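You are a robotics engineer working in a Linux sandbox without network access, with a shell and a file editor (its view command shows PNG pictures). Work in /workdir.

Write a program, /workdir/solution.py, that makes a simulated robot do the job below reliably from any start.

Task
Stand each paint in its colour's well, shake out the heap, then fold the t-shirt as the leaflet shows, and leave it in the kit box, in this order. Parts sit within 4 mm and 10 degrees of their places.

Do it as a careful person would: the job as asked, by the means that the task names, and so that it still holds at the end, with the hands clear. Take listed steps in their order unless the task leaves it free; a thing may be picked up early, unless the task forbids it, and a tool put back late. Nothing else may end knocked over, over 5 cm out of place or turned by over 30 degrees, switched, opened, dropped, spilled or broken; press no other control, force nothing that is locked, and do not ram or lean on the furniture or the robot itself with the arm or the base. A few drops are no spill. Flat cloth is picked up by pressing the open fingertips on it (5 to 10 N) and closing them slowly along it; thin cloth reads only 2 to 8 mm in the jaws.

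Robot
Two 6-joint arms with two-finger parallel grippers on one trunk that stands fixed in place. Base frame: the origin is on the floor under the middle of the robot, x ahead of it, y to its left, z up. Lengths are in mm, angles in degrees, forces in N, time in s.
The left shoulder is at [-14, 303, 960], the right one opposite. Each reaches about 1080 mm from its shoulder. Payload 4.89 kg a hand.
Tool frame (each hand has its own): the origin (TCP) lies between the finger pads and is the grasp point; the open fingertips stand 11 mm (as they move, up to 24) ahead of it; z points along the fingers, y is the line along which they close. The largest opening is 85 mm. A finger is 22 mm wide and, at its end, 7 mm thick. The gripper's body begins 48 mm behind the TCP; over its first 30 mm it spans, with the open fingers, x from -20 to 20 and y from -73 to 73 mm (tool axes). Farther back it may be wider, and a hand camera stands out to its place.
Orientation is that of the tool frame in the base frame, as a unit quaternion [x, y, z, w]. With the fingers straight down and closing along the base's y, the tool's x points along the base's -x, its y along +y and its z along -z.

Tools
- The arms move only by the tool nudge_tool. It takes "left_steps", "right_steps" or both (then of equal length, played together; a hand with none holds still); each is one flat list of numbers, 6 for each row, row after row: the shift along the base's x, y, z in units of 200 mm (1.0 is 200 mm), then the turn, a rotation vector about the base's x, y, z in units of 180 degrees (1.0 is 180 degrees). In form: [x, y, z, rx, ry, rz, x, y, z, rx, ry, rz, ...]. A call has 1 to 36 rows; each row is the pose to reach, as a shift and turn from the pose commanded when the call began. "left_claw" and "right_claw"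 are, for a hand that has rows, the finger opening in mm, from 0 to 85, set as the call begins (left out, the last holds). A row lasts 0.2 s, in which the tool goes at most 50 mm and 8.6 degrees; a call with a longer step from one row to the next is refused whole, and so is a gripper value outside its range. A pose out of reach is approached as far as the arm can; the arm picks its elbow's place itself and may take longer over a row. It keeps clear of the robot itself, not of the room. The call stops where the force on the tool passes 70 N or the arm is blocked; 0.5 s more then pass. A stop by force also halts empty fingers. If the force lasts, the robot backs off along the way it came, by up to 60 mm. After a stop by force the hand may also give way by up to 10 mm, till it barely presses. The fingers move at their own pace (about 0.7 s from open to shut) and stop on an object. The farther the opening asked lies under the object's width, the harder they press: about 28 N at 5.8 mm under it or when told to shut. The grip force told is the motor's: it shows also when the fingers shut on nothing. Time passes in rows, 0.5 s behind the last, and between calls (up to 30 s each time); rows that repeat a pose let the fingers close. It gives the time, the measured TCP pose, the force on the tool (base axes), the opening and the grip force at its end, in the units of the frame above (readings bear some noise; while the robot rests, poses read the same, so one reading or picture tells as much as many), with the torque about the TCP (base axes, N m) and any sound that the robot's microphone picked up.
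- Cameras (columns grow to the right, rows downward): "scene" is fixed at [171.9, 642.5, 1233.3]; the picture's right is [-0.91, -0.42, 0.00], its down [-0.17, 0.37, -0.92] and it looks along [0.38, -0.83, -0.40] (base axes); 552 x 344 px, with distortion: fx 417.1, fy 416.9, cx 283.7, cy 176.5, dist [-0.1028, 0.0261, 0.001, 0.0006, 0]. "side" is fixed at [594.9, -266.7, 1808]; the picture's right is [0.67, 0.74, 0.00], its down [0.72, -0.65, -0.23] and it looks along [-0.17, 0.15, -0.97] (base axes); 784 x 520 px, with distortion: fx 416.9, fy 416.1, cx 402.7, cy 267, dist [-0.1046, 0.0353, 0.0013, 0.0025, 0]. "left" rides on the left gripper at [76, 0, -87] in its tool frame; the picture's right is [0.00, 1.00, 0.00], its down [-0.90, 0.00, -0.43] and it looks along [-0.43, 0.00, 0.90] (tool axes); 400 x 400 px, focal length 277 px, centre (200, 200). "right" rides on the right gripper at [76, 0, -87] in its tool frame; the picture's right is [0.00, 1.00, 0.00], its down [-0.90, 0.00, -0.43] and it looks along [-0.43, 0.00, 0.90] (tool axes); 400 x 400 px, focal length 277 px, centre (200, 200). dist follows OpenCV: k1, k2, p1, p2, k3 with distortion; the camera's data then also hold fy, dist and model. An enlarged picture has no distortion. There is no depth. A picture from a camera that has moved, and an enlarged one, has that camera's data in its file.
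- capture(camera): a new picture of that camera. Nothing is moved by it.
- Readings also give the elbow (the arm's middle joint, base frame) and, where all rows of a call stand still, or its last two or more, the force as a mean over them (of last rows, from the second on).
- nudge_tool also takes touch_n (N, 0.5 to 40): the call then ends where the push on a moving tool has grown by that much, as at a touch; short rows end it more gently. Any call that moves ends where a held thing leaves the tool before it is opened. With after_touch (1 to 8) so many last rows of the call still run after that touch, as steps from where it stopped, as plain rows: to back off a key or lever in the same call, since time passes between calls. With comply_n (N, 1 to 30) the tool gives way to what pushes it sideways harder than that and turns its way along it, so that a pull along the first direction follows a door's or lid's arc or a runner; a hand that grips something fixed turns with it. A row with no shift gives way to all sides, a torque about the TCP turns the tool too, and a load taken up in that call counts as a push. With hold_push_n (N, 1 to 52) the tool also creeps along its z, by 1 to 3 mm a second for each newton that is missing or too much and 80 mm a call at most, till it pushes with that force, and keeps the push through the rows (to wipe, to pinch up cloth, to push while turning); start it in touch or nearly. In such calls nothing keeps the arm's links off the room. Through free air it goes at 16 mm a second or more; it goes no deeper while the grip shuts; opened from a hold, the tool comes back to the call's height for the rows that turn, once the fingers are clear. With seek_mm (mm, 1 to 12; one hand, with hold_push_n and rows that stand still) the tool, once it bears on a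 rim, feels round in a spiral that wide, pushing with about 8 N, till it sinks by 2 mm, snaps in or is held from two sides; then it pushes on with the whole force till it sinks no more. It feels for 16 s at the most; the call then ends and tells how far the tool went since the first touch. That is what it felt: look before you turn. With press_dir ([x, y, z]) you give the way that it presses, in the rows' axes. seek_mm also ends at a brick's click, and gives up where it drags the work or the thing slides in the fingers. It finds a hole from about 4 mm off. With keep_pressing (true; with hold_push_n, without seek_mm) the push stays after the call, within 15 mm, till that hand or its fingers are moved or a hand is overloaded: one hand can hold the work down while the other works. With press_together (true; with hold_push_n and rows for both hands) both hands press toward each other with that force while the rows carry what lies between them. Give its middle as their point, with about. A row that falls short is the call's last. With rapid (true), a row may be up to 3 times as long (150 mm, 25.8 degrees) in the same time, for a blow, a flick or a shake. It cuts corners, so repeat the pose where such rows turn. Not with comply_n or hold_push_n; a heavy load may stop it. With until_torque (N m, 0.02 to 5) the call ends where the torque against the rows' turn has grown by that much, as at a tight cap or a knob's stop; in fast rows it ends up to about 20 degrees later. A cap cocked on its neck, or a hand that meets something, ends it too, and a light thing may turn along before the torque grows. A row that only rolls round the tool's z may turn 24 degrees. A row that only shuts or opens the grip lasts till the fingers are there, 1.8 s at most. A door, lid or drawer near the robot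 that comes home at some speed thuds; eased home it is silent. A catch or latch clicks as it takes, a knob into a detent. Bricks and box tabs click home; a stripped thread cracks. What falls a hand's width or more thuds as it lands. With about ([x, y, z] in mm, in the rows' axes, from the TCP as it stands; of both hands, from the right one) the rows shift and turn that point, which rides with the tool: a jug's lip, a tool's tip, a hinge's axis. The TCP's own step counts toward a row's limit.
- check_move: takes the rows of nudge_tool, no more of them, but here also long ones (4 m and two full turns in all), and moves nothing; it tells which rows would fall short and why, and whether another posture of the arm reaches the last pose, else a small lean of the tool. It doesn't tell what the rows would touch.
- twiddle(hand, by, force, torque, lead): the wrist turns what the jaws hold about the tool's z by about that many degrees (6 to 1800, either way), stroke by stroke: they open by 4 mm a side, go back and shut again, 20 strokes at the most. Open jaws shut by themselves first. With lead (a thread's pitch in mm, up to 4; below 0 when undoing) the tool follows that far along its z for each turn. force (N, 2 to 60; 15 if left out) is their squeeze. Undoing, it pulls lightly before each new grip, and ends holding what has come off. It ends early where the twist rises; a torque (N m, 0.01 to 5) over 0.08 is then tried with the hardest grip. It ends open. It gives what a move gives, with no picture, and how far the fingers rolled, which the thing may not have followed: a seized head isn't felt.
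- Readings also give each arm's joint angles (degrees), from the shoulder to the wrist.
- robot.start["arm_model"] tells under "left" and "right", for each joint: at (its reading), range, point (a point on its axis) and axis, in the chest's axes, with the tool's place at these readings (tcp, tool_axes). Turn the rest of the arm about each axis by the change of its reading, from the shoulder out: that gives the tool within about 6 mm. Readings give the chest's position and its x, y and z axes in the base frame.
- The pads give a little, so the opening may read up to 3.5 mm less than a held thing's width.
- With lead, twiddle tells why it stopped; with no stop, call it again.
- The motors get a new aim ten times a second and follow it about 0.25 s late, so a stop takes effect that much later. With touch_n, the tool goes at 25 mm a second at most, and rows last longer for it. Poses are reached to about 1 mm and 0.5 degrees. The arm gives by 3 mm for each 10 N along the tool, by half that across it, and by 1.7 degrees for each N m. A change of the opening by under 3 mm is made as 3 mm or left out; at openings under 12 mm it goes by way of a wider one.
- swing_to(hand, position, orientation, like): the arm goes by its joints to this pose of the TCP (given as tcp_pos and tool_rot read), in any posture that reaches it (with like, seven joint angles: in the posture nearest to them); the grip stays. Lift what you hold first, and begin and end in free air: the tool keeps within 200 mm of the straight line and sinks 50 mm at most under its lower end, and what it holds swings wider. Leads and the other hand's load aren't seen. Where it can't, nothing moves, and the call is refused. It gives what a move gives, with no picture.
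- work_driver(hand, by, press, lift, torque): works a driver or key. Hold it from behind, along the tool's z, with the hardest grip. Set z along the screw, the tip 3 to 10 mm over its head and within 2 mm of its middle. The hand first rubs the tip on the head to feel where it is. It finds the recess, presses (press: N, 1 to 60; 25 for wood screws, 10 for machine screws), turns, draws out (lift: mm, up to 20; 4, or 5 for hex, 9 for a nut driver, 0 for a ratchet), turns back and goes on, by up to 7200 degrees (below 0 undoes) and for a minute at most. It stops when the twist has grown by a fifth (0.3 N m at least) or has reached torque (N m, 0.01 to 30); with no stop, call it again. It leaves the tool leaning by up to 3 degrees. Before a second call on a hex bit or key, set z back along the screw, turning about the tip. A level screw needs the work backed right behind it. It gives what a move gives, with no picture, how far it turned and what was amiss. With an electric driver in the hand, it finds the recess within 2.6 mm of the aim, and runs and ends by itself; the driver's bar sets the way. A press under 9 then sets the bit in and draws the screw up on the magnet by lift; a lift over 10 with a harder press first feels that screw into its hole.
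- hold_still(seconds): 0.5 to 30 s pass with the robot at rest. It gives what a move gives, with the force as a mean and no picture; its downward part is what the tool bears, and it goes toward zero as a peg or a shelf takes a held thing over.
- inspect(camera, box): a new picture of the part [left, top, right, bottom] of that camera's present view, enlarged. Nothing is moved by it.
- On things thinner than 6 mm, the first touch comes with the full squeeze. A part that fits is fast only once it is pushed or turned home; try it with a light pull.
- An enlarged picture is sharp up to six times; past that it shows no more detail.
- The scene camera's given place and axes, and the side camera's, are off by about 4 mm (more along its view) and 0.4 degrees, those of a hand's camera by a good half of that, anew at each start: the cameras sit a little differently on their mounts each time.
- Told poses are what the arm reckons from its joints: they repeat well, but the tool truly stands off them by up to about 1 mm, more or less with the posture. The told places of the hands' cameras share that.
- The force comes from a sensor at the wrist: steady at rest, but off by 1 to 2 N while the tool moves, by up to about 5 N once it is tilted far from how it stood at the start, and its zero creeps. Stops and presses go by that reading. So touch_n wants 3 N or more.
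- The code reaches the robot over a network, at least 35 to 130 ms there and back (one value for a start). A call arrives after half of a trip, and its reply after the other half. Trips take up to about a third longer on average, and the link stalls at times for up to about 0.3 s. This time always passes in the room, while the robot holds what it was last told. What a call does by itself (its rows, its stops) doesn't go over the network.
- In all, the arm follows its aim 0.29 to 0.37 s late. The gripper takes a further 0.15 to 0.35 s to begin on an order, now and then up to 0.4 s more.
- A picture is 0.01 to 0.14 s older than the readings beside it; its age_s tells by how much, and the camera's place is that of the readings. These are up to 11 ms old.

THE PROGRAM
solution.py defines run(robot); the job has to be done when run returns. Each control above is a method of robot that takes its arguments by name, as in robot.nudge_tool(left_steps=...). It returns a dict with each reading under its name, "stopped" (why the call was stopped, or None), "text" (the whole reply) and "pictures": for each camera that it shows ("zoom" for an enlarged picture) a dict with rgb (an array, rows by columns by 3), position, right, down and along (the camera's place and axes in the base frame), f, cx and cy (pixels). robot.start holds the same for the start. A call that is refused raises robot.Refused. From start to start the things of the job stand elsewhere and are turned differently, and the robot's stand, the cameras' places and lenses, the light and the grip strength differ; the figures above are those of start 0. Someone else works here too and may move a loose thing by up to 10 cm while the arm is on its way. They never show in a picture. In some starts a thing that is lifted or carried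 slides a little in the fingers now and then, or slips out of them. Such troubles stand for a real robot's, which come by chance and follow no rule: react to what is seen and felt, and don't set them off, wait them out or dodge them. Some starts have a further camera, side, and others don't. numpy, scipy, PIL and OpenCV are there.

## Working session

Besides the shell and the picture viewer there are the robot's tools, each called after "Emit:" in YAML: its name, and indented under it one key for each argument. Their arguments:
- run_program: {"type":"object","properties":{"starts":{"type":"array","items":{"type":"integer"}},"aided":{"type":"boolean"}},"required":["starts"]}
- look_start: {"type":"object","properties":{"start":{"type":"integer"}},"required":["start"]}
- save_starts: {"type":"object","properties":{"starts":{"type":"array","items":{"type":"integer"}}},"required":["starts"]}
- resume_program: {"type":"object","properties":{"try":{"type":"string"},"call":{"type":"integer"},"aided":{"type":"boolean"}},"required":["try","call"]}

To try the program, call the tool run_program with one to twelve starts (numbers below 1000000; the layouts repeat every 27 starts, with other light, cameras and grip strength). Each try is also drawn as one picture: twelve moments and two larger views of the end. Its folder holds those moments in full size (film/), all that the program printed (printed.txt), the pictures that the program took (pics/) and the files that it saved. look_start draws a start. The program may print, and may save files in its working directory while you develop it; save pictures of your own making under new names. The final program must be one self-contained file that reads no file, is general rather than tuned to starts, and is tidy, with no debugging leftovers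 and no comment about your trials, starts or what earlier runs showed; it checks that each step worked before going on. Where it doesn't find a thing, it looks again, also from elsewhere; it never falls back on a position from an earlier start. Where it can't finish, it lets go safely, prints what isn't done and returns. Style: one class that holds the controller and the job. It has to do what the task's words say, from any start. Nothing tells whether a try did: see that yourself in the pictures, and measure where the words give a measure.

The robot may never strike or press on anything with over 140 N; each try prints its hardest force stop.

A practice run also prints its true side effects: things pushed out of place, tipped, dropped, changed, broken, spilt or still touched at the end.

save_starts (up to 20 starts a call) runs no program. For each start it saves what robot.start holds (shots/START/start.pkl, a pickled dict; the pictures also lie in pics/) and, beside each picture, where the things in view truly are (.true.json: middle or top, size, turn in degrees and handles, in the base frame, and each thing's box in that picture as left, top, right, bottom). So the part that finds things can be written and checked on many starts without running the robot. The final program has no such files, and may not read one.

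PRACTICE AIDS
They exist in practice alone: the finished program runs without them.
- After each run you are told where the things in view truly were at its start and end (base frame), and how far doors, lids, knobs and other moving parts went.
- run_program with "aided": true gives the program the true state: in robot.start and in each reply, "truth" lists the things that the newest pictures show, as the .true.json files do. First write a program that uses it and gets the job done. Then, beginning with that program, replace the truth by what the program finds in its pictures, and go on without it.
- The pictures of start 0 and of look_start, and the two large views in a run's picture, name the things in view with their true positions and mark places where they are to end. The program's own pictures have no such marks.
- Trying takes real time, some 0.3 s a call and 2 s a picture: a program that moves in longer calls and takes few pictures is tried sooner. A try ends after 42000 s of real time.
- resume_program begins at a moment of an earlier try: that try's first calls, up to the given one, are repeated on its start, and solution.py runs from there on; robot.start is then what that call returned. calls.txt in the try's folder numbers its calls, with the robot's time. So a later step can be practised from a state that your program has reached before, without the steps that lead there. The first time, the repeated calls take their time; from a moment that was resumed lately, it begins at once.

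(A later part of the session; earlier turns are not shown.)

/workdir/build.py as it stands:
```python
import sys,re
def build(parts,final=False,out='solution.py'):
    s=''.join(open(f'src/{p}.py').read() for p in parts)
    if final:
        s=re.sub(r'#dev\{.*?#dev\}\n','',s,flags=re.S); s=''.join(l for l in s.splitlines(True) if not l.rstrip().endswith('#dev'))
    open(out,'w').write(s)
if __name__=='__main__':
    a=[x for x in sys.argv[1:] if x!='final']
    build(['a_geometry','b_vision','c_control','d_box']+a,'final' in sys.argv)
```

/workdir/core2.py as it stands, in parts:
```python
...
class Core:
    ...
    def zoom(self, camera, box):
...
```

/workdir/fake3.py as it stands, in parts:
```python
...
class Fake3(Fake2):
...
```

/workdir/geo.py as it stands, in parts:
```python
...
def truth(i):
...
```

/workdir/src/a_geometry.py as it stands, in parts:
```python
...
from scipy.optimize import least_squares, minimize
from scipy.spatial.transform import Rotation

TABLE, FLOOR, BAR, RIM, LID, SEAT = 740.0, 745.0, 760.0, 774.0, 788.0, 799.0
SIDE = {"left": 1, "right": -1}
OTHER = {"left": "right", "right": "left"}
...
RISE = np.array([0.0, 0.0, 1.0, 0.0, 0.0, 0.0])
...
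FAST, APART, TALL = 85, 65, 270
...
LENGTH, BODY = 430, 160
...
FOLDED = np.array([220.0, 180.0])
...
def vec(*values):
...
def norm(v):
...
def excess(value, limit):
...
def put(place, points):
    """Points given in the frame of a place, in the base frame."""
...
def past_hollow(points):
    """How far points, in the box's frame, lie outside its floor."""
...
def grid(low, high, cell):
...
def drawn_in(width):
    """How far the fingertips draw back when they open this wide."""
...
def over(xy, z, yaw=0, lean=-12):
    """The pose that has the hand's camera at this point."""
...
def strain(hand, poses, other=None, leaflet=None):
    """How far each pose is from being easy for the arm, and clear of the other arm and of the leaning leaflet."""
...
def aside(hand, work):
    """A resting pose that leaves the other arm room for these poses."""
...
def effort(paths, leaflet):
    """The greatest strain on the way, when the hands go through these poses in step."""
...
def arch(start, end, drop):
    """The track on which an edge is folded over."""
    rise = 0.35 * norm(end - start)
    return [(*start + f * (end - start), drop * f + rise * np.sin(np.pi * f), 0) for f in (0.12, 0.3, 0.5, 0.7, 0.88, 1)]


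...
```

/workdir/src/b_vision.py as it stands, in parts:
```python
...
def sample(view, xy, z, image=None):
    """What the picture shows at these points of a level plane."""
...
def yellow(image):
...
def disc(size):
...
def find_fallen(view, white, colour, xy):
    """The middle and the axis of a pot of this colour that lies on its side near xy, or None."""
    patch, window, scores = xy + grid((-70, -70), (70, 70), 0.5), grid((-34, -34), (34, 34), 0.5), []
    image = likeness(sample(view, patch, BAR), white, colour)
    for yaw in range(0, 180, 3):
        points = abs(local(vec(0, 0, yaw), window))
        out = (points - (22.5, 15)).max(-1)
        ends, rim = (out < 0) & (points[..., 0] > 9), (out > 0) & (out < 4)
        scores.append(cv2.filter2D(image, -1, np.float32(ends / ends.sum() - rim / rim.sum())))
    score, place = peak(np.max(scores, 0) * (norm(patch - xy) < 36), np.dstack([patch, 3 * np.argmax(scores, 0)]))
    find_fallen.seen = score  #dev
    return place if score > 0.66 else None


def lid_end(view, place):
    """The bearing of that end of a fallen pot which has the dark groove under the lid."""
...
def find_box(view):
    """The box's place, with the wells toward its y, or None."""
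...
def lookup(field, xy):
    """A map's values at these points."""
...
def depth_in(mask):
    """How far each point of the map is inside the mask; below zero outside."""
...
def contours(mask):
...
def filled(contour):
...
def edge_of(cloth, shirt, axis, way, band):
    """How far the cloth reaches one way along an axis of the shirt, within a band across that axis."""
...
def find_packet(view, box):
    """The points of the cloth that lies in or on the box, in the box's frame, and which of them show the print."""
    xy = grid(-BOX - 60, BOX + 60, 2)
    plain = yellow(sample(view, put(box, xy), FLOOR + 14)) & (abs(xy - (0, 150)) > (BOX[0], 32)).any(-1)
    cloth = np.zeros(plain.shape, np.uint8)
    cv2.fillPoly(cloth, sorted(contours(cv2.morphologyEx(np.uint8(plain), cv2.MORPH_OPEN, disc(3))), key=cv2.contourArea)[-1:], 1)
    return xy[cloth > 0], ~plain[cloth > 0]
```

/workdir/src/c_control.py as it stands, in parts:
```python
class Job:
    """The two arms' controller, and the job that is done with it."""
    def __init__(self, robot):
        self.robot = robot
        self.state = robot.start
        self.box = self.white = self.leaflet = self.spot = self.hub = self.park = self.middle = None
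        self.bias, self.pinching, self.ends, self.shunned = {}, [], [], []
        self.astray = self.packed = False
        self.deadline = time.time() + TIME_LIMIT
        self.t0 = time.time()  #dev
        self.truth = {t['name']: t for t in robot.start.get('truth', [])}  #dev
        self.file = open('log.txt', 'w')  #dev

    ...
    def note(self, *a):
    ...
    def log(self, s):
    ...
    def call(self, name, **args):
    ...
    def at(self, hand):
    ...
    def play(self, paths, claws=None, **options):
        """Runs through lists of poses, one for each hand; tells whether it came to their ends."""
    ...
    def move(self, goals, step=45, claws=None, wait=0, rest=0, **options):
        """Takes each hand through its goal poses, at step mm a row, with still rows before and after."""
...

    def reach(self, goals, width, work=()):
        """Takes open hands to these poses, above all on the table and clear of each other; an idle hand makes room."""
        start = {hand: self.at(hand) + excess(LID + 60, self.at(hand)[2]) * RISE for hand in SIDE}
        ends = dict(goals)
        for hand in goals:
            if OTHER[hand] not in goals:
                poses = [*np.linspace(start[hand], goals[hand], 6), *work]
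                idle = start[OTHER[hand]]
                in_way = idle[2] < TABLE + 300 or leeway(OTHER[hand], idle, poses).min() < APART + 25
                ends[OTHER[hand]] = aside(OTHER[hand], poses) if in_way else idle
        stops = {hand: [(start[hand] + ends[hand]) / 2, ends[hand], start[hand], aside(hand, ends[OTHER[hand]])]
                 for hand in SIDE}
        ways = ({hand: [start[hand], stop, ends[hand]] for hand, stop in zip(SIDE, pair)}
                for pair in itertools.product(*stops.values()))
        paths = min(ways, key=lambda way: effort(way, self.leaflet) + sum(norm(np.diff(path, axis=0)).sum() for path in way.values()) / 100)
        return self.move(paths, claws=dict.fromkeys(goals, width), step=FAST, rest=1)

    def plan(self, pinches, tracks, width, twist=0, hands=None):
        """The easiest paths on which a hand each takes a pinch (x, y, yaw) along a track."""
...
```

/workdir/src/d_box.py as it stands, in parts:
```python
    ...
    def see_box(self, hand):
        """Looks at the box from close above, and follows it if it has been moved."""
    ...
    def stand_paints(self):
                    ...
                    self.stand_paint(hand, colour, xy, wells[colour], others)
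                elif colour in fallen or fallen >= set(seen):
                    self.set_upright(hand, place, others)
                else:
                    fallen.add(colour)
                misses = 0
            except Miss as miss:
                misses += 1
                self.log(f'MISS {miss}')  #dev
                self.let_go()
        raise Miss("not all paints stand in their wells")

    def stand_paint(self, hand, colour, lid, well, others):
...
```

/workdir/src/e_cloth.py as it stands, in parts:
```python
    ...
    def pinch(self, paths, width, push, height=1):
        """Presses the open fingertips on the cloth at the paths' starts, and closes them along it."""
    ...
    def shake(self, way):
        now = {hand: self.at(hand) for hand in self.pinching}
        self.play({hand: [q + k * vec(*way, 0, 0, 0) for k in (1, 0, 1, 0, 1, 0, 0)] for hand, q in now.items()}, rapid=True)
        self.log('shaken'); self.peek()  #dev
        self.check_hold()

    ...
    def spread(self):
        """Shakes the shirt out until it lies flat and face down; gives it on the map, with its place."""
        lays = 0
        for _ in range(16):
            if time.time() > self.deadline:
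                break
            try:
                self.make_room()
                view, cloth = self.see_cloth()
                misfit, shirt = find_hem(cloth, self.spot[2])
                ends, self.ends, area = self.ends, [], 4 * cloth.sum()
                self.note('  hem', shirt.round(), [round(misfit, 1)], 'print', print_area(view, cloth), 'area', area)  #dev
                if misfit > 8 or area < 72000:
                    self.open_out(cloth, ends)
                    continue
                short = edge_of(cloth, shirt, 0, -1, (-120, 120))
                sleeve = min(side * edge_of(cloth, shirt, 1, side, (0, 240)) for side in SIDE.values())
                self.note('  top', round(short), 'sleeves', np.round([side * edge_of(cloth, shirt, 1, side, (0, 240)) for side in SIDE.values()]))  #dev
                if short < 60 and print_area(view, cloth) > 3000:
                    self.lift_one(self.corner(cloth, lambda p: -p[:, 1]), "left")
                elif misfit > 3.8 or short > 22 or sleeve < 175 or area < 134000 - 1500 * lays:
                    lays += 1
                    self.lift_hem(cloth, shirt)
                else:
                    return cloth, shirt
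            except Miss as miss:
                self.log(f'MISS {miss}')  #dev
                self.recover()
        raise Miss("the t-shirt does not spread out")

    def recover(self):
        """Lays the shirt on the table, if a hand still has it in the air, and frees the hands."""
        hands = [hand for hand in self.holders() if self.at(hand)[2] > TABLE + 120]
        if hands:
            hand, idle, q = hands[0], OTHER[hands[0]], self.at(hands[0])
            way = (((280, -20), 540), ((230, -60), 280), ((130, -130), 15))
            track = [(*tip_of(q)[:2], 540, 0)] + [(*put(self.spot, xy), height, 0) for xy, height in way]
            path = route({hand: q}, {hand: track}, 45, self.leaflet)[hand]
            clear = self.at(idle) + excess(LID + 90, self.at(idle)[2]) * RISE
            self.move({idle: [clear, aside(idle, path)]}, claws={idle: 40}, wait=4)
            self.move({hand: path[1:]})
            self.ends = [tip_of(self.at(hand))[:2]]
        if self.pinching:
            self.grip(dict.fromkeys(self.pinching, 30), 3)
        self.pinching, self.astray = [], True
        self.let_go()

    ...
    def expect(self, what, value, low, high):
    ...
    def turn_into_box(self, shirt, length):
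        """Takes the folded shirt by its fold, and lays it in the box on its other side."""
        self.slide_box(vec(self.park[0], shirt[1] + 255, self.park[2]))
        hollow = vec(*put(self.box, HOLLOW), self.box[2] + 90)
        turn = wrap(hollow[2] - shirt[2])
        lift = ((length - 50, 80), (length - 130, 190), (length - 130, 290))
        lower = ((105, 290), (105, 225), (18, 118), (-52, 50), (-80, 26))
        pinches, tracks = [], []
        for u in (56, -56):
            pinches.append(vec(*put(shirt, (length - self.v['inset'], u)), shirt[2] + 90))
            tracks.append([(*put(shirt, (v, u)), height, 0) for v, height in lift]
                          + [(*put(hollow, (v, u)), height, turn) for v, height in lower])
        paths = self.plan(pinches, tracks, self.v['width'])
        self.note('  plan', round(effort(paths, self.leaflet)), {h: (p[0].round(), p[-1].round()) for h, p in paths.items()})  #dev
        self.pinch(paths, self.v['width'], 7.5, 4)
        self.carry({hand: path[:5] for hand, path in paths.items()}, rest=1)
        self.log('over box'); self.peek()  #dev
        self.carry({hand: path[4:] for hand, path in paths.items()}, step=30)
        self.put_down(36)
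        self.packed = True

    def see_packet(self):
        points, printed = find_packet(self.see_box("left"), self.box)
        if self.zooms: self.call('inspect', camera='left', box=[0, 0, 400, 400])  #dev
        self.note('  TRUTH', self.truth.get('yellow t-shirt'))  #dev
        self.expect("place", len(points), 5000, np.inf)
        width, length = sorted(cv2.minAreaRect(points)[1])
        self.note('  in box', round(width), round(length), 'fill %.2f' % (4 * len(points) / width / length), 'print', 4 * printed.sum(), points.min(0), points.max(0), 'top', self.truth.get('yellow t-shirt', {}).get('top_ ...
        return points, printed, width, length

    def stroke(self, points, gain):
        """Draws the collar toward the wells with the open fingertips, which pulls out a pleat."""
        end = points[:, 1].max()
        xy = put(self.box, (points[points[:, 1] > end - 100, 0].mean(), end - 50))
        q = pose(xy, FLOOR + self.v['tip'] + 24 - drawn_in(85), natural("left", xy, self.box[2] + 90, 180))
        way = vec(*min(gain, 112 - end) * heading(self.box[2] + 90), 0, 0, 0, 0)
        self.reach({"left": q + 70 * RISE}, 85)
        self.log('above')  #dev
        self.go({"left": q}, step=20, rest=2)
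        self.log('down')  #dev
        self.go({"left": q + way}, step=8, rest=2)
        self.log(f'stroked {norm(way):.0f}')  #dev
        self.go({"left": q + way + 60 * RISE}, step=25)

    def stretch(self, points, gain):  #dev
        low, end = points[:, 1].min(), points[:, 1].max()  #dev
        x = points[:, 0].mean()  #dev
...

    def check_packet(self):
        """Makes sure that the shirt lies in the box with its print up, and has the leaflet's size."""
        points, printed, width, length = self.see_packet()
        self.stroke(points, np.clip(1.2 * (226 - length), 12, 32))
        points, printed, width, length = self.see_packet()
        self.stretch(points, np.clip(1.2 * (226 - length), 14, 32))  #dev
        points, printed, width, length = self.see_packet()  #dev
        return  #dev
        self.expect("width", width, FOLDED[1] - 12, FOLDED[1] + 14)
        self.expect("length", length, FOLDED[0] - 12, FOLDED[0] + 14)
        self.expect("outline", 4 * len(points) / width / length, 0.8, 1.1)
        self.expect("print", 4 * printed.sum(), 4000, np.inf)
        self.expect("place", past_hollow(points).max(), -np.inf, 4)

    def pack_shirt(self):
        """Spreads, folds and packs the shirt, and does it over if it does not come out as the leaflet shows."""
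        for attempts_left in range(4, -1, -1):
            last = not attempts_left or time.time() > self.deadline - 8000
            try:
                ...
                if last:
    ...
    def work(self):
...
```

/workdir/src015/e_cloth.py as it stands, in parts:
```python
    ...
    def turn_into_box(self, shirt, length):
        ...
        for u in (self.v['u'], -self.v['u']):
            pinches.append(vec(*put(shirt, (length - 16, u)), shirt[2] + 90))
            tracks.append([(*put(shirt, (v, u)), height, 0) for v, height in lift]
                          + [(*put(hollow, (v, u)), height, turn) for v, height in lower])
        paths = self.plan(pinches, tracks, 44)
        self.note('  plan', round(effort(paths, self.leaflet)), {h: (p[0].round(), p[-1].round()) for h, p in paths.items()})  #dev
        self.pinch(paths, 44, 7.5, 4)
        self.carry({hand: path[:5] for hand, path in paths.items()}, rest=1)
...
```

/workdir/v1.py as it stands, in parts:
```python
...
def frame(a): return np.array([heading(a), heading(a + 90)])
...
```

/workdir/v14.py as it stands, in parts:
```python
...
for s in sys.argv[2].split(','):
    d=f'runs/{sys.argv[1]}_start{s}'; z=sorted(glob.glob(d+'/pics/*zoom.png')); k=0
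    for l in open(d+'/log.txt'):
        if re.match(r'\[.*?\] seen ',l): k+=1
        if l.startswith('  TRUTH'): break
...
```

View /workdir/view/m.png

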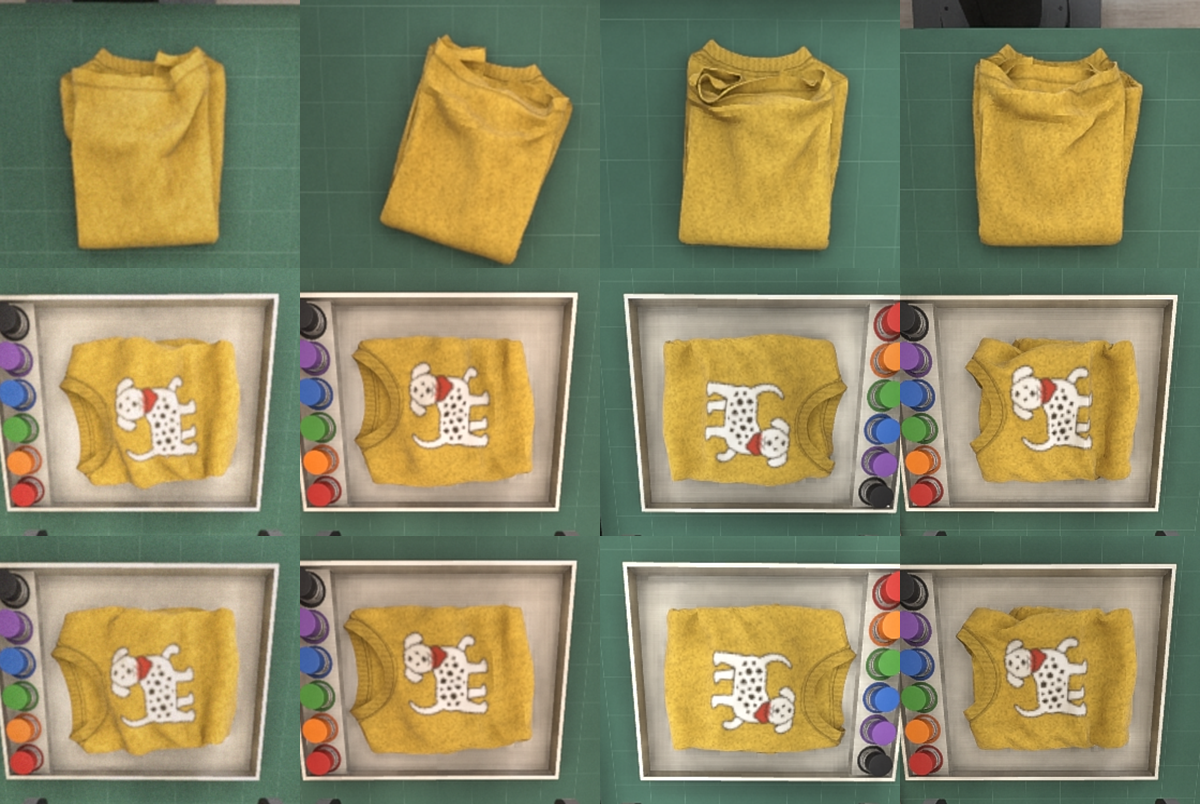

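```bash
cd /workdir && cp -r src src016 && ls runs/016_start178/pics | tail -n 24 && cat fake3.py | head -n 120
```

```text
246_left.json
246_left.png
252_scene.json
252_scene.png
256_left.json
256_left.png
257_zoom.json
257_zoom.png
264_left.json
264_left.png
265_zoom.json
265_zoom.png
271_left.json
271_left.png
272_zoom.json
272_zoom.png
274_left.json
274_left.png
284_left.json
284_left.png
293_left.json
293_left.png
296_left.json
296_left.png
# dry run of the whole job with a scripted cloth
from fake2 import *
import traceback
class Fake3(Fake2):
    def __init__(s,i):
        super().__init__(i); t=s.T['yellow t-shirt']; c=K.vec(*t['centre'][:2]); tip=K.vec(*t['own_corners'][2][:2])
        hull=np.float32([*(c+95*K.heading(np.arange(0,360,20))),tip+20*K.unit(tip-c)]); s.cloth=cv2.convexHull(hull)[:,0]; s.stage=0; s.job=None; s.clothheld=False; s.inbox=False
    def nudge_tool(s,**kw):
        kw=dict(kw); closing=[h for h in S.SIDE if kw.get(h+'_claw')==0]; opening=[h for h in S.SIDE if kw.get(h+'_claw',0)>10]
        if closing: s.clothheld=True
        elif opening and s.clothheld: s.clothheld=False; s.next()
        if 'touch_n' in kw and 'left_steps' in kw and 'right_steps' in kw:
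            for h in S.SIDE: n=len(kw[h+'_steps'])//6; kw[h+'_steps']=kw[h+'_steps'][:6*max(1,n//2)]
        bar=kw.get('left_claw')==40 and s.q('left')[2]<775 and abs(S.local(s.box,s.q('left')[:2])[1]-141.5)<8
        keep=s.held.get('left') if 'left_claw' not in kw else None
        if bar: q=s.q('left'); kw['left_claw']=55
        st=super().nudge_tool(**kw)
        if bar: s.held['left']=('box',S.local(q[[0,1,3]],s.box[:2]),s.box[2]-q[3])
        return st
    def next(s):
        sp=s.job.spot; P=lambda p: S.put(sp,np.array(p,float))
        flat=S.SHIRT
        shapes=[[(50,-250),(130,-110),(260,30),(320,205),(200,140),(70,-60)],
                [(0,-265),(0,265),(90,220),(150,120),(335,130),(320,80),(200,-100),(80,-200)],
                [(5,-245),(5,245),(40,240),(60,160),(365,160),(365,-160),(60,-160),(40,-240)],
                flat, np.minimum(flat,(999,90)), np.clip(flat,(0,-90),(999,90)), np.clip(flat,(0,-90),(218,90)), None]
        import inspect; st=[f.function for f in inspect.stack()]
        if 'recover' in st or 'lift_one' in st: k=0
        elif 'lift_two' in st: k=1 if s.stage==1 else 2
        elif 'lift_hem' in st: k=3
        else: k=s.stage
        sh=shapes[k]; s.stage=k+1; s.cloth=None if sh is None else P(sh); s.inbox=sh is None
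if __name__=='__main__':
    for k in (map(int,sys.argv[1:]) if len(sys.argv)>1 else range(27)):
        f=Fake3(k); j=f.job=S.Job(f); j.zooms=False; t0=S.time.time()
        try: j.setup(); j.work()
        except Exception: print(k,traceback.format_exc()[-400:])
        log=open('log.txt').read()
        print(k,round(f.st['t']),'%.0fs'%(S.time.time()-t0),j.spot,j.hub,j.park[:2],'stage',f.stage,'miss',log.count('MISS'),'slides',log.count('slid to'),'leaf',int(f.margin),'plans',[l.split()[1] for l in log.splitlines() if l.startswith('  plan')],len(f.warn),'; '.join(' '.join(map(str,w))[:130] for w in f.warn[:2]))
```

```bash
cd /workdir && cat src/x_free.py; ls runs/019*; cat runs/019*/log.txt | cut -c1-220 | head -n 30; ls runs/016_start178; head -c 600 runs/016_start178/calls.txt
```

```text
def run(robot):
    np.set_printoptions(legacy='1.25', suppress=True)
    job = Job(robot)
    job.state = job.call('hold_still', seconds=0.5)
    job.log('stuck')
    print(gaps(arm('left', job.at('left'))[2], arm('right', job.at('right'))[2]).min())
    for hand in ('right', 'left'):
        q = job.at(hand)
        for name, goal in (('aside', aside(hand, job.at(OTHER[hand]))), ('out', q + vec(20, 60 * SIDE[hand], 10, 0, 0, 0))):
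            ok = job.move({hand: goal}); print(hand, name, ok, job.at(hand).round(), job.state['text'][-160:].replace('\n', ' ') if not ok else '')
            if ok: break
calls.txt
film
film.png
log.txt
pics
printed.txt
solution.py
[41.3s real 2] stuck L[362, -78, 833, -148, 44, 27] o85.3 F[0.8, -2.3, 2.8] R[580, -480, 1120, -7, 0, 0] o85.3 F[-0.7, 0.1, 0.1]
  SHORT right [330. 380.   0.  60.  -0.   0.]
  SHORT right [-20.  60. -10.   0.   0.   0.]
calls.txt
film
film.png
log.txt
pics
printed.txt
solution.py
1 2.4 s nudge_tool
2 2.4 s capture
3 2.5 s capture
4 6.1 s nudge_tool
5 9.1 s nudge_tool
6 9.1 s capture
7 13.6 s nudge_tool
8 13.6 s capture
9 17.1 s nudge_tool
10 17.1 s capture
11 19.0 s nudge_tool
12 19.1 s capture
13 20.9 s nudge_tool
14 20.9 s capture
15 23.1 s nudge_tool
16 24.6 s nudge_tool
17 26.1 s nudge_tool
18 29.1 s nudge_tool
19 30.2 s nudge_tool
20 31.7 s nudge_tool
21 34.0 s nudge_tool
22 35.7 s nudge_tool
23 35.8 s capture
24 38.5 s nudge_tool
25 38.5 s capture
26 40.0 s nudge_tool
27 40.0 s capture
28 42.2 s nudge_tool
29 43.7 s nudge_tool
30 45.2 s nudge_tool
31 47.8 s nudge
```

```bash
cd /workdir && cat > t_pk.py <<'E'
import sys,json,glob,re,numpy as np,cv2
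from PIL import Image
import build; build.build(['a_geometry','b_vision'],False,'/tmp/vis.py'); sys.path.insert(0,'/tmp'); import vis as S
def load(p):
    v=json.load(open(p[:-4]+'.json')); v['rgb']=np.array(Image.open(p).convert('RGB')); return v
print(open('runs/016_start178/pics/256_left.json').read()[:400])
v=load('runs/016_start178/pics/256_left.png')
box=S.find_box(v); xy=S.grid(-S.BOX-60,S.BOX+60,2); im=S.sample(v,S.put(box,xy),S.FLOOR+14); pl=S.yellow(im)
Image.fromarray(np.hstack([im,np.dstack([pl*np.uint8(255)]*3)])).resize((1380,567)).save('view/m.png')
E
python t_pk.py
```

```text
{"position": [461.4, 349.5, 1150.1], "right": [-1.0, 0.0053, 0.0007], "down": [0.0053, 0.9723, 0.2336], "along": [0.0005, 0.2336, -0.9723], "f": 277.2, "cx": 200.0, "cy": 200.0, "age_s": 0.016}
```

View /workdir/view/m.png

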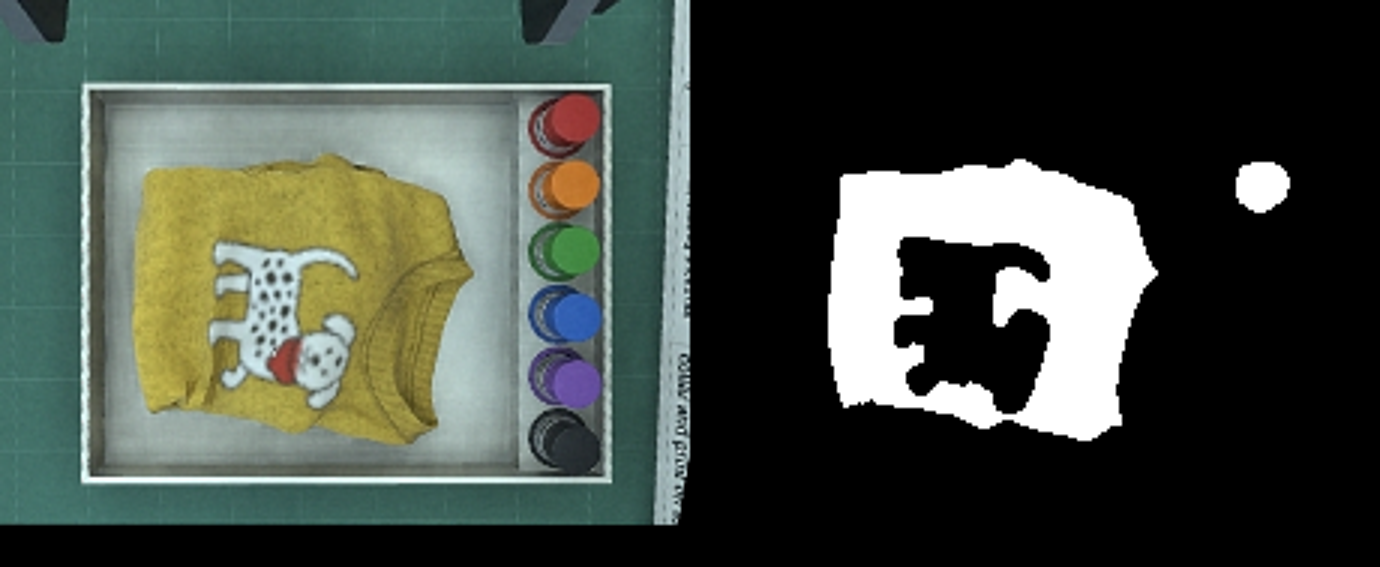

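```bash
cd /workdir && python - <<'E'
import re
p='src/b_vision.py'; s=open(p).read()
s=s.replace("""    cloth = np.zeros(plain.shape, np.uint8)
    cv2.fillPoly(cloth, sorted(contours(cv2.morphologyEx(np.uint8(plain), cv2.MORPH_OPEN, disc(3))), key=cv2.contourArea)[-1:], 1)
""","""    patches = contours(cv2.morphologyEx(np.uint8(plain), cv2.MORPH_CLOSE, disc(5)))
    cloth = cv2.fillPoly(np.zeros(plain.shape, np.uint8), sorted(patches, key=cv2.contourArea)[-1:], 1)
""")
s=s.replace("return place if score > 0.66 else None","return place if score > 0.56 else None")
open(p,'w').write(s)
E
cat > t_pk.py <<'E'
import sys,json,glob,re,numpy as np,cv2
from PIL import Image
import build; build.build(['a_geometry','b_vision'],False,'/tmp/vis.py'); sys.path.insert(0,'/tmp'); import vis as S
def load(p):
    v=json.load(open(p[:-4]+'.json')); v['rgb']=np.array(Image.open(p).convert('RGB')); return v
tiles=[]
for d in sorted(glob.glob('runs/016_start*')+glob.glob('runs/015_start*')):
    z=sorted(glob.glob(d+'/pics/*zoom.png')); k=0; ok=False
    for l in open(d+'/log.txt'):
        if re.match(r'\[.*?\] seen ',l): k+=1
        if l.startswith('  TRUTH'): ok=True; break
    if not ok or k>=len(z): continue
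    p=[q for q in sorted(glob.glob(d+'/pics/*left.png')) if q<z[k]][-1]
    v=load(p); box=S.find_box(v)
    if box is None: print(d,'no box'); continue
    pts,pr=S.find_packet(v,box)
    if len(pts)<100: continue
    c,wh,a=cv2.minAreaRect(pts); w,l=sorted(wh)
    rows=np.unique(pts[:,1]); rows=rows[(rows>rows.min()+12)&(rows<rows.max()-45)]
    outs=[]
    for way in (1,-1):
        e=np.array([(way*pts[pts[:,1]==y,0]).max() for y in rows])
        from scipy.stats import theilslopes
        sl,ic=theilslopes(e,rows,method='joint')[:2]; outs.append(round((e-sl*rows-ic).max()))
    print(d[5:],round(w),round(l),'fill %.2f'%(4*len(pts)/w/l),'print',4*pr.sum(),'out',outs)
    xy=S.grid((-128,-169),(128,120),1.5); t=S.sample(v,S.put(box,xy),S.FLOOR+14).copy(); cv2.putText(t,d[14:]+str(outs),(2,12),0,.4,(0,0,255),1); tiles.append(t)
while len(tiles)%6: tiles.append(tiles[0]*0)
Image.fromarray(np.vstack([np.hstack(tiles[i:i+6]) for i in range(0,len(tiles),6)])).save('view/m.png')
E
python t_pk.py
```

```text
015_start135 177 225 fill 0.84 print 7668 out [19, 2]
015_start138 181 217 fill 0.90 print 7360 out [3, 3]
015_start140 186 228 fill 0.88 print 7116 out [2, 3]
015_start144 178 218 fill 0.89 print 7220 out [6, 3]
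015_start145 187 220 fill 0.85 print 6560 out [4, 4]
015_start149 180 229 fill 0.85 print 6792 out [6, 8]
015_start150 190 206 fill 0.82 print 6324 out [2, 10]
015_start154 177 216 fill 0.90 print 7364 out [4, 2]
015_start157 178 204 fill 0.88 print 6408 out [2, 4]
015_start159 171 218 fill 0.89 print 8036 out [6, 3]
015_start160 188 213 fill 0.88 print 7248 out [6, 6]
015_start161 171 224 fill 0.92 print 8288 out [2, 4]
016_start163 202 226 fill 0.86 print 7216 out [2, 11]
016_start164 180 223 fill 0.85 print 6156 out [6, 10]
016_start166 186 222 fill 0.86 print 7188 out [2, 8]
016_start169 177 210 fill 0.90 print 6408 out [6, 5]
016_start170 184 230 fill 0.90 print 6920 out [2, 2]
016_start173 193 215 fill 0.87 print 7100 out [1, 4]
016_start175 185 227 fill 0.90 print 7872 out [3, 3]
016_start178 180 216 fill 0.84 print 8284 out [6, 8]
016_start179 180 210 fill 0.88 print 5848 out [5, 4]
016_start180 174 212 fill 0.92 print 7280 out [2, 2]
```

View /workdir/view/m.png

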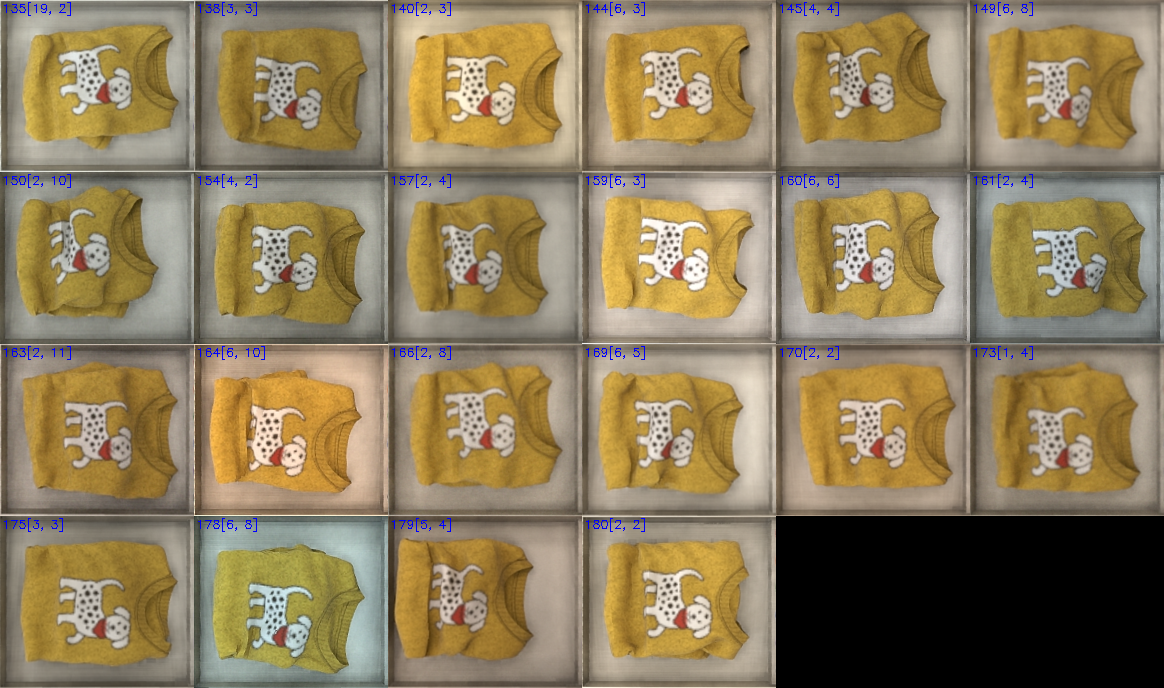

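```bash
cd /workdir && grep -c SHORT runs/016_start*/log.txt runs/018_start*/log.txt | tr '\n' ' ' | sed 's/runs\///g; s/\/log.txt//g'; python - <<'E'
import re
def sub(p,*pairs):
    s=open(p).read()
    for a,b in pairs:
        assert s.count(a)==1,(p,a,s.count(a)); s=s.replace(a,b)
    open(p,'w').write(s)

sub('src/a_geometry.py',("from scipy.spatial.transform import Rotation\n","from scipy.spatial.transform import Rotation\nfrom scipy.stats import theilslopes\n"))
s=open('src/b_vision.py').read().rstrip('\n')+'''


def jut(points):
    """How far cloth sticks out of the long sides of the folded shirt, given by its points in the box's frame."""
    rows = np.unique(points[:, 1])[7:-23]
    edges = np.array([[(way * points[points[:, 1] == y, 0]).max() for y in rows] for way in (1, -1)])
    level = np.array([edge - theilslopes(edge, rows)[0] * rows for edge in edges])
    return (level.max(1) - np.median(level, 1)).max()


'''
open('src/b_vision.py','w').write(s)

sub('src/c_control.py',
('''    def reach(self, goals, width, work=()):
        """Takes open hands to these poses, above all on the table and clear of each other; an idle hand makes room."""
        start = {hand: self.at(hand) + excess(LID + 60, self.at(hand)[2]) * RISE for hand in SIDE}
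''','''    def lifted(self, hand, z):
        """The hand's pose, raised to this height if it is lower."""
        return self.at(hand) + excess(z, self.at(hand)[2]) * RISE

    def way_to(self, goals, work):
        """Paths to these poses, above all on the table and clear of each other; an idle hand makes room."""
        start = {hand: self.lifted(hand, LID + 60) for hand in SIDE}
'''),
('''        paths = min(ways, key=lambda way: effort(way, self.leaflet) + sum(norm(np.diff(path, axis=0)).sum() for path in way.values()) / 100)
        return self.move(paths, claws=dict.fromkeys(goals, width), step=FAST, rest=1)
''','''        return min(ways, key=lambda way: effort(way, self.leaflet) + norm(np.diff([*way.values()], axis=1)).sum() / 100)

    def reach(self, goals, width, work=()):
        """Takes open hands to these poses; arms that hold each other up are drawn apart, one at a time."""
        for apart in ((), ("left", "right", "left")):
            for hand in apart:
                self.move({hand: [self.lifted(hand, LID + 60), aside(hand, self.at(OTHER[hand]))]})
            arrived = self.move(self.way_to(goals, work), claws=dict.fromkeys(goals, width), step=FAST, rest=1)
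            if arrived or self.state["stopped"]:
                break
        return arrived
'''))

sub('src/d_box.py',("                self.log(f'MISS {miss}')  #dev\n","                self.log(f'MISS {miss}')  #dev\n                print(f\"Trying again: {miss}.\")\n"))

s=open('src/e_cloth.py').read()
a=s.index("    def see_packet(self):"); b=s.index("    def stroke(self"); s=s[:a]+s[b:]
a=s.index("    def stretch(self"); b=s.index("    def pack_shirt(self):")
s=s[:a]+'''    def check_packet(self):
        """Makes sure that the shirt lies in the box as the leaflet shows; one that is short is stroked out first."""
        for strokes_left in (2, 1, 0):
            points, printed = find_packet(self.see_box("left"), self.box)
            self.expect("area", 4 * len(points), FOLDED.prod() / 2, np.inf)
            self.expect("place", past_hollow(points).max(), -np.inf, 4)
            self.expect("print", 4 * printed.sum(), 4000, np.inf)
            width, length = sorted(cv2.minAreaRect(points)[1])
            self.note('  in box', round(width), round(length), 'fill %.2f' % (4 * len(points) / width / length), 'print', 4 * printed.sum(), points.min(0), points.max(0), 'top', self.truth.get('yellow t-shirt', {}).get('top_z'))  #dev
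            if length > FOLDED[0] - 2 or not strokes_left:
                break
            self.stroke(points, min(FOLDED[0] + 7 - length, 30))
        self.expect("width", width, FOLDED[1] - 11, FOLDED[1] + 12)
        self.expect("length", length, FOLDED[0] - 11, FOLDED[0] + 13)
        self.expect("outline", 4 * len(points) / width / length, 0.82, np.inf)
        self.expect("side", jut(points), 0, 9.5)

'''+s[b:]
open('src/e_cloth.py','w').write(s)
sub('src/e_cloth.py',
("length - self.v['inset']","length - 16"),
("self.plan(pinches, tracks, self.v['width'])","self.plan(pinches, tracks, 44)"),
("self.pinch(paths, self.v['width'], 7.5, 4)","self.pinch(paths, 44, 7.5, 4)"),
("FLOOR + self.v['tip'] + 24 - drawn_in(85)","FLOOR + 29 - drawn_in(85)"),
("""        self.reach({"left": q + 70 * RISE}, 85)
""","""        if not self.reach({"left": q + 70 * RISE}, 85):
            return
"""),
("elif misfit > 3.8 or short > 22 or sleeve < 175 or area < 134000 - 1500 * lays:","elif misfit > 3.8 or short > min(5 + 6 * lays, 22) or sleeve < 175 or area < 142500 - 3000 * lays:"),
("""                self.log(f'MISS {miss}')  #dev
                self.recover()
""","""                self.log(f'MISS {miss}')  #dev
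                print(f"Trying again: {miss}.")
                self.recover()
"""),
("""                    raise
                self.packed = False
""","""                    raise
                print(f"Folding the t-shirt anew: {miss}.")
                self.packed = False
"""),
("""            clear = self.at(idle) + excess(LID + 90, self.at(idle)[2]) * RISE
            self.move({idle: [clear, aside(idle, path)]}""","""            self.move({idle: [self.lifted(idle, LID + 90), aside(idle, path)]}"""),
)
open('src/z_run.py','w').write('''

def run(robot):
    Job(robot).work()
''')
E
python build.py e_cloth z_run final && wc -l solution.py && awk 'length>120{print FILENAME":"NR": "length}' solution.py | tr '\n' ' '; python -m pyflakes solution.py 2>&1 | head; grep -n "self\.\(log\|note\|truth\|peek\|zooms\|v\b\|shirt(\|pot(\|blob\|file\|t0\)\|\.seen\|#" solution.py
```

```text
016_start163:0 016_start164:0 016_start166:0 016_start168:0 016_start169:0 016_start170:0 016_start173:1 016_start174:0 016_start175:1 016_start178:0 016_start179:0 016_start180:0 018_start1000:0 018_start1005:13 018_start1007:0 018_start1010:0 018_start1014:0 018_start1017:0 018_start1021:0 018_start1025:0 1311 solution.py
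solution.py:294: 121 solution.py:471: 126 solution.py:512: 127 solution.py:540: 122 solution.py:566: 121 solution.py:662: 131 solution.py:674: 124 solution.py:735: 127 solution.py:884: 127 solution.py:889: 122 solution.py:905: 126 solution.py:1043: 125 
python3.13: No module named pyflakes
30:# The flat shirt, along it from the collar line and across it from its middle; then its size when folded.
610:    # The controller
730:    # The box and the paints
962:    # The t-shirt
1280:    # The whole job
```

```bash
cd /workdir && awk 'length>120{print NR": "$0}' solution.py; python - <<'E'
import ast,re,collections
src=open('/workdir/solution.py').read(); t=ast.parse(src)
names=collections.Counter(re.findall(r'[A-Za-z_]\w*',src))
for n in ast.walk(t):
    if isinstance(n,(ast.FunctionDef,ast.ClassDef)) and names[n.name]<2: print('unused def',n.name)
    if isinstance(n,ast.FunctionDef):
        st={x.id for x in ast.walk(n) if isinstance(x,ast.Name) and isinstance(x.ctx,ast.Store)}|{a.arg for a in n.args.args}
        ld={x.id for x in ast.walk(n) if isinstance(x,ast.Name) and isinstance(x.ctx,ast.Load)}
        if st-ld-{'_','self'}: print(n.name,'unused',st-ld-{'_','self'})
for n in t.body:
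    if isinstance(n,ast.Assign):
        for x in ast.walk(n.targets[0]):
            if isinstance(x,ast.Name) and names[x.id]<2: print('unused const',x.id)
E
sed -n 596,612p solution.py; sed -n 724,733p solution.py; grep -n -B1 -A1 "^def project" solution.py; tail -n 8 solution.py; cat fake2.py | head -n 20
```

```text
294:     return [(*start + f * (end - start), drop * f + rise * np.sin(np.pi * f), 0) for f in (0.12, 0.3, 0.5, 0.7, 0.88, 1)]
471:         merit = clear.min(-1) + clear.mean(-1) + 0.2 * front - 0.03 * spots[..., 0] - 0.08 * abs(spots[..., 1] + 30) + yaw / 2
512:     standing = max(contours(cv2.morphologyEx(np.uint8(standing), cv2.MORPH_OPEN, disc(11))), key=cv2.contourArea, default=None)
540:         if abs(turn - yaw) < 45 and abs(norm(a - b) - 2 * BODY) < 70 and lookup(depth, put(place, (LENGTH - 80, 0))) > 50:
566:     middles = [(v, np.mean([edge_of(cloth, shirt, 1, side, (v - 30, v + 30)) for side in SIDE.values()])) for v in marks]
662:         return self.play({hand: path[1:] + path[-1:] * max(rest, len(path) < 2) for hand, path in paths.items()}, claws, **options)
674:         self.move({hand: self.at(hand) + rise * RISE for hand in hands}, claws=dict.fromkeys(hands, width), wait=4, step=30)
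735:             self.reach({hand: over(vec(370, 130 + 190 * side) + shift, TABLE + 720, 0, -8) for hand, side in SIDE.items()}, 85)
884:         view = self.call("inspect", camera=hand, box=np.r_[middle - 50, middle + 50].clip(0, 400).tolist())["pictures"]["zoom"]
889:         """Stands a fallen paint up on the box's floor; one that lies along a wall is taken by its ends and laid clear."""
905:         costs = strain(hand, ends, aside(OTHER[hand], ends), self.leaflet) + 2 * excess(85, room) + abs(ends[:, 3] - yaw) / 20
1043:         self.play({hand: [q + k * vec(*way, 0, 0, 0) for k in (1, 0, 1, 0, 1, 0, 0)] for hand, q in now.items()}, rapid=True)
unused def run
unused def __init__
    return (level.max(1) - np.median(level, 1)).max()


class Job:
    """The two arms' controller, and the job that is done with it."""

    def __init__(self, robot):
        self.robot = robot
        self.state = robot.start
        self.box = self.white = self.leaflet = self.spot = self.hub = self.park = self.middle = None
        self.bias, self.pinching, self.ends, self.shunned = {}, [], [], []
        self.astray = self.packed = False
        self.deadline = time.time() + TIME_LIMIT

    # The controller

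    def call(self, name, **args):
        return min(plans, key=lambda option: option[0])[1]

    def look(self, hand, q, width=85):
        self.reach({hand: q}, width)
        return self.snap(hand)

    # The box and the paints

    def survey(self):
        """Finds the box from above, and shares out the free part of the table."""
299-
300:def project(view, points):
301-    d = np.asarray(points, np.float32) - np.float32(view["position"])
            home = self.box
            self.do("folding the t-shirt into the box", self.pack_shirt)
            self.do("putting the box back with its paints", lambda: self.put_back(home))
        self.do("clearing the hands", self.recover, self.clear_hands)


def run(robot):
    Job(robot).work()
# kinematic stand-in with a drawn box and pots
from fake import *
import solution as S
RGB={'red':(190,40,40),'orange':(230,120,40),'green':(80,150,70),'blue':(60,100,200),'purple':(140,90,200),'black':(55,55,55)}
class Fake2(Fake):
    def __init__(s,i):
        super().__init__(i); s.i=i; b=s.T['kit box']; s.box=K.vec(*b['centre'][:2],b['yaw'])
        s.pots={k:S.local(s.box,K.vec(*s.T[k+' fabric paint']['centre'][:2])) for k in RGB}; s.held={}; s.cloth=None; s.touch=1.; s.margin=1e9
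    def nudge_tool(s,**kw):
        kw=dict(kw); t=kw.pop('touch_n',None)
        before={h:s.q(h) for h in S.SIDE}
        for h in S.SIDE:
            q=before[h]
            if h+'_claw' in kw:
                s.held.pop(h,None)
                if kw[h+'_claw']<30 and q[2]<805:
                    l=S.local(s.box,q[:2])
                    for k,p in s.pots.items():
                        if S.norm(p-l)<6: s.held[h]=(k,); kw[h+'_claw']=30
                    if kw[h+'_claw']<5 and abs((abs(l)-S.BOX).max()+2.5)<6: s.held[h]=('box',S.local(q[[0,1,3]],s.box[:2]),s.box[2]-q[3]); kw[h+'_claw']=5
```

```bash
cd /workdir && python - <<'E'
def sub(p,*pairs):
    s=open(p).read()
    for a,b in pairs:
        assert s.count(a)==1,(p,a,s.count(a)); s=s.replace(a,b)
    open(p,'w').write(s)
sub('src/a_geometry.py',("""    rise = 0.35 * norm(end - start)
    return [(*start + f * (end - start), drop * f + rise * np.sin(np.pi * f), 0) for f in (0.12, 0.3, 0.5, 0.7, 0.88, 1)]
""","""    rise, stages = 0.35 * norm(end - start), (0.12, 0.3, 0.5, 0.7, 0.88, 1)
    return [(*start + f * (end - start), drop * f + rise * np.sin(np.pi * f), 0) for f in stages]
"""))
sub('src/b_vision.py',
("""        merit = clear.min(-1) + clear.mean(-1) + 0.2 * front - 0.03 * spots[..., 0] - 0.08 * abs(spots[..., 1] + 30) + yaw / 2
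""","""        awkward = 0.03 * spots[..., 0] + 0.08 * abs(spots[..., 1] + 30) - yaw / 2
        merit = clear.min(-1) + clear.mean(-1) + 0.2 * front - awkward
"""),
("""    standing = max(contours(cv2.morphologyEx(np.uint8(standing), cv2.MORPH_OPEN, disc(11))), key=cv2.contourArea, default=None)
    return None if standing is None else -depth_in(filled(standing))
""","""    patches = contours(cv2.morphologyEx(np.uint8(standing), cv2.MORPH_OPEN, disc(11)))
    return -depth_in(filled(max(patches, key=cv2.contourArea))) if patches else None
"""),
("""        if abs(turn - yaw) < 45 and abs(norm(a - b) - 2 * BODY) < 70 and lookup(depth, put(place, (LENGTH - 80, 0))) > 50:
""","""        like_hem = abs(turn - yaw) < 45 and abs(norm(a - b) - 2 * BODY) < 70
        if like_hem and lookup(depth, put(place, (LENGTH - 80, 0))) > 50:
"""),
("""    middles = [(v, np.mean([edge_of(cloth, shirt, 1, side, (v - 30, v + 30)) for side in SIDE.values()])) for v in marks]
    near, far = put(shirt, middles)
""","""    edges = [[edge_of(cloth, shirt, 1, side, (v - 30, v + 30)) for side in SIDE.values()] for v in marks]
    near, far = put(shirt, np.c_[list(marks), np.mean(edges, 1)])
"""))
sub('src/c_control.py',
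("""        return self.play({hand: path[1:] + path[-1:] * max(rest, len(path) < 2) for hand, path in paths.items()}, claws, **options)
""","""        paths = {hand: path[1:] + path[-1:] * max(rest, len(path) < 2) for hand, path in paths.items()}
        return self.play(paths, claws, **options)
"""),
("""        self.move({hand: self.at(hand) + rise * RISE for hand in hands}, claws=dict.fromkeys(hands, width), wait=4, step=30)
""","""        goals = {hand: self.at(hand) + rise * RISE for hand in hands}
        self.move(goals, claws=dict.fromkeys(hands, width), wait=4, step=30)
"""))
sub('src/d_box.py',
("""            self.reach({hand: over(vec(370, 130 + 190 * side) + shift, TABLE + 720, 0, -8) for hand, side in SIDE.items()}, 85)
""","""            spots = {hand: vec(370, 130 + 190 * side) + shift for hand, side in SIDE.items()}
            self.reach({hand: over(xy, TABLE + 720, 0, -8) for hand, xy in spots.items()}, 85)
"""),
("""        view = self.call("inspect", camera=hand, box=np.r_[middle - 50, middle + 50].clip(0, 400).tolist())["pictures"]["zoom"]
        end = lid_end(view, place)
""","""        window = np.r_[middle - 50, middle + 50].clip(0, 400).tolist()
        end = lid_end(self.call("inspect", camera=hand, box=window)["pictures"]["zoom"], place)
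"""),
('"""Stands a fallen paint up on the box\'s floor; one that lies along a wall is taken by its ends and laid clear."""','"""Stands a fallen paint up on the box\'s floor; one along a wall is taken by its ends and laid clear."""'),
("""        costs = strain(hand, ends, aside(OTHER[hand], ends), self.leaflet) + 2 * excess(85, room) + abs(ends[:, 3] - yaw) / 20
""","""        costs = strain(hand, ends, aside(OTHER[hand], ends), self.leaflet)
        costs += 2 * excess(85, room) + abs(ends[:, 3] - yaw) / 20
"""))
sub('src/e_cloth.py',
("""        now = {hand: self.at(hand) for hand in self.pinching}
        self.play({hand: [q + k * vec(*way, 0, 0, 0) for k in (1, 0, 1, 0, 1, 0, 0)] for hand, q in now.items()}, rapid=True)
""","""        beats = np.outer((1, 0, 1, 0, 1, 0, 0), (*way, 0, 0, 0))
        self.play({hand: self.at(hand) + beats for hand in self.pinching}, rapid=True)
"""))
s=open('src/x_cloth.py').read()
open('src/x_dry.py','w').write('''
    zooms = False

    def peek(self):
        pass

    def setup(self):
        pass


def run(robot):
    Job(robot).work()
''')
E
python build.py e_cloth x_dry && ./dry.sh "1 5 9 20" "11 14 22 26"; grep -E "in box|BAD|MISS" log.txt | cut -c1-140 | head
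```

```text
1 330 34s [250. -30.   0.] [460.   0.] [460. 420.] stage 8 miss 0 slides 3 leaf 55 plans ['0', '0', '0', '1'] 0 
5 337 31s [250.  10.   0.] [470.   0.] [470. 460.] stage 8 miss 0 slides 3 leaf 56 plans ['0', '0', '0', '3'] 0 
9 341 32s [220. -30.   0.] [430.   0.] [430. 420.] stage 8 miss 0 slides 3 leaf 80 plans ['0', '0', '0', '3'] 0 
20 327 31s [250. -30.   0.] [460.   0.] [460. 420.] stage 8 miss 0 slides 3 leaf 53 plans ['0', '0', '15', '1'] 0 
11 352 34s [220.  20.   0.] [410.   0.] [410. 470.] stage 8 miss 0 slides 3 leaf 60 plans ['0', '0', '0', '2'] 0 
14 333 32s [280.  20.   0.] [480.   0.] [480. 470.] stage 8 miss 0 slides 3 leaf 32 plans ['0', '0', '0', '1'] 0 
22 328 33s [320.   0.   0.] [520.   0.] [520. 450.] stage 8 miss 0 slides 3 leaf 54 plans ['0', '0', '11', '1'] 0 
26 338 32s [280. -30.   0.] [470.   0.] [470. 420.] stage 8 miss 0 slides 3 leaf 102 plans ['0', '0', '0', '3'] 0 
  in box 180 220 fill 1.01 print 6676 [ -90. -135.] [90. 85.] top 851.0
```

```bash
cd /workdir && python build.py e_cloth z_run final && awk 'length>120' solution.py | wc -l && cat > t_fin.py <<'E'
from fake3 import *
import inspect
for k in map(int,sys.argv[1:]):
    f=Fake3(k); j=f.job=S.Job(f); j.work()
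    pts,_=S.find_packet(j.see_box('left'),j.box); j.stroke(pts,15)
    print(k,round(f.st['t']),'stage',f.stage,'packed',j.packed,'jut',S.jut(pts),len(f.warn),f.warn[:2])
E
python t_fin.py 20 21; cp solution.py final020.py
```

```text
0
20 336 stage 8 packed True jut 0.0 0 []
21 342 stage 8 packed True jut 0.0 0 []
```

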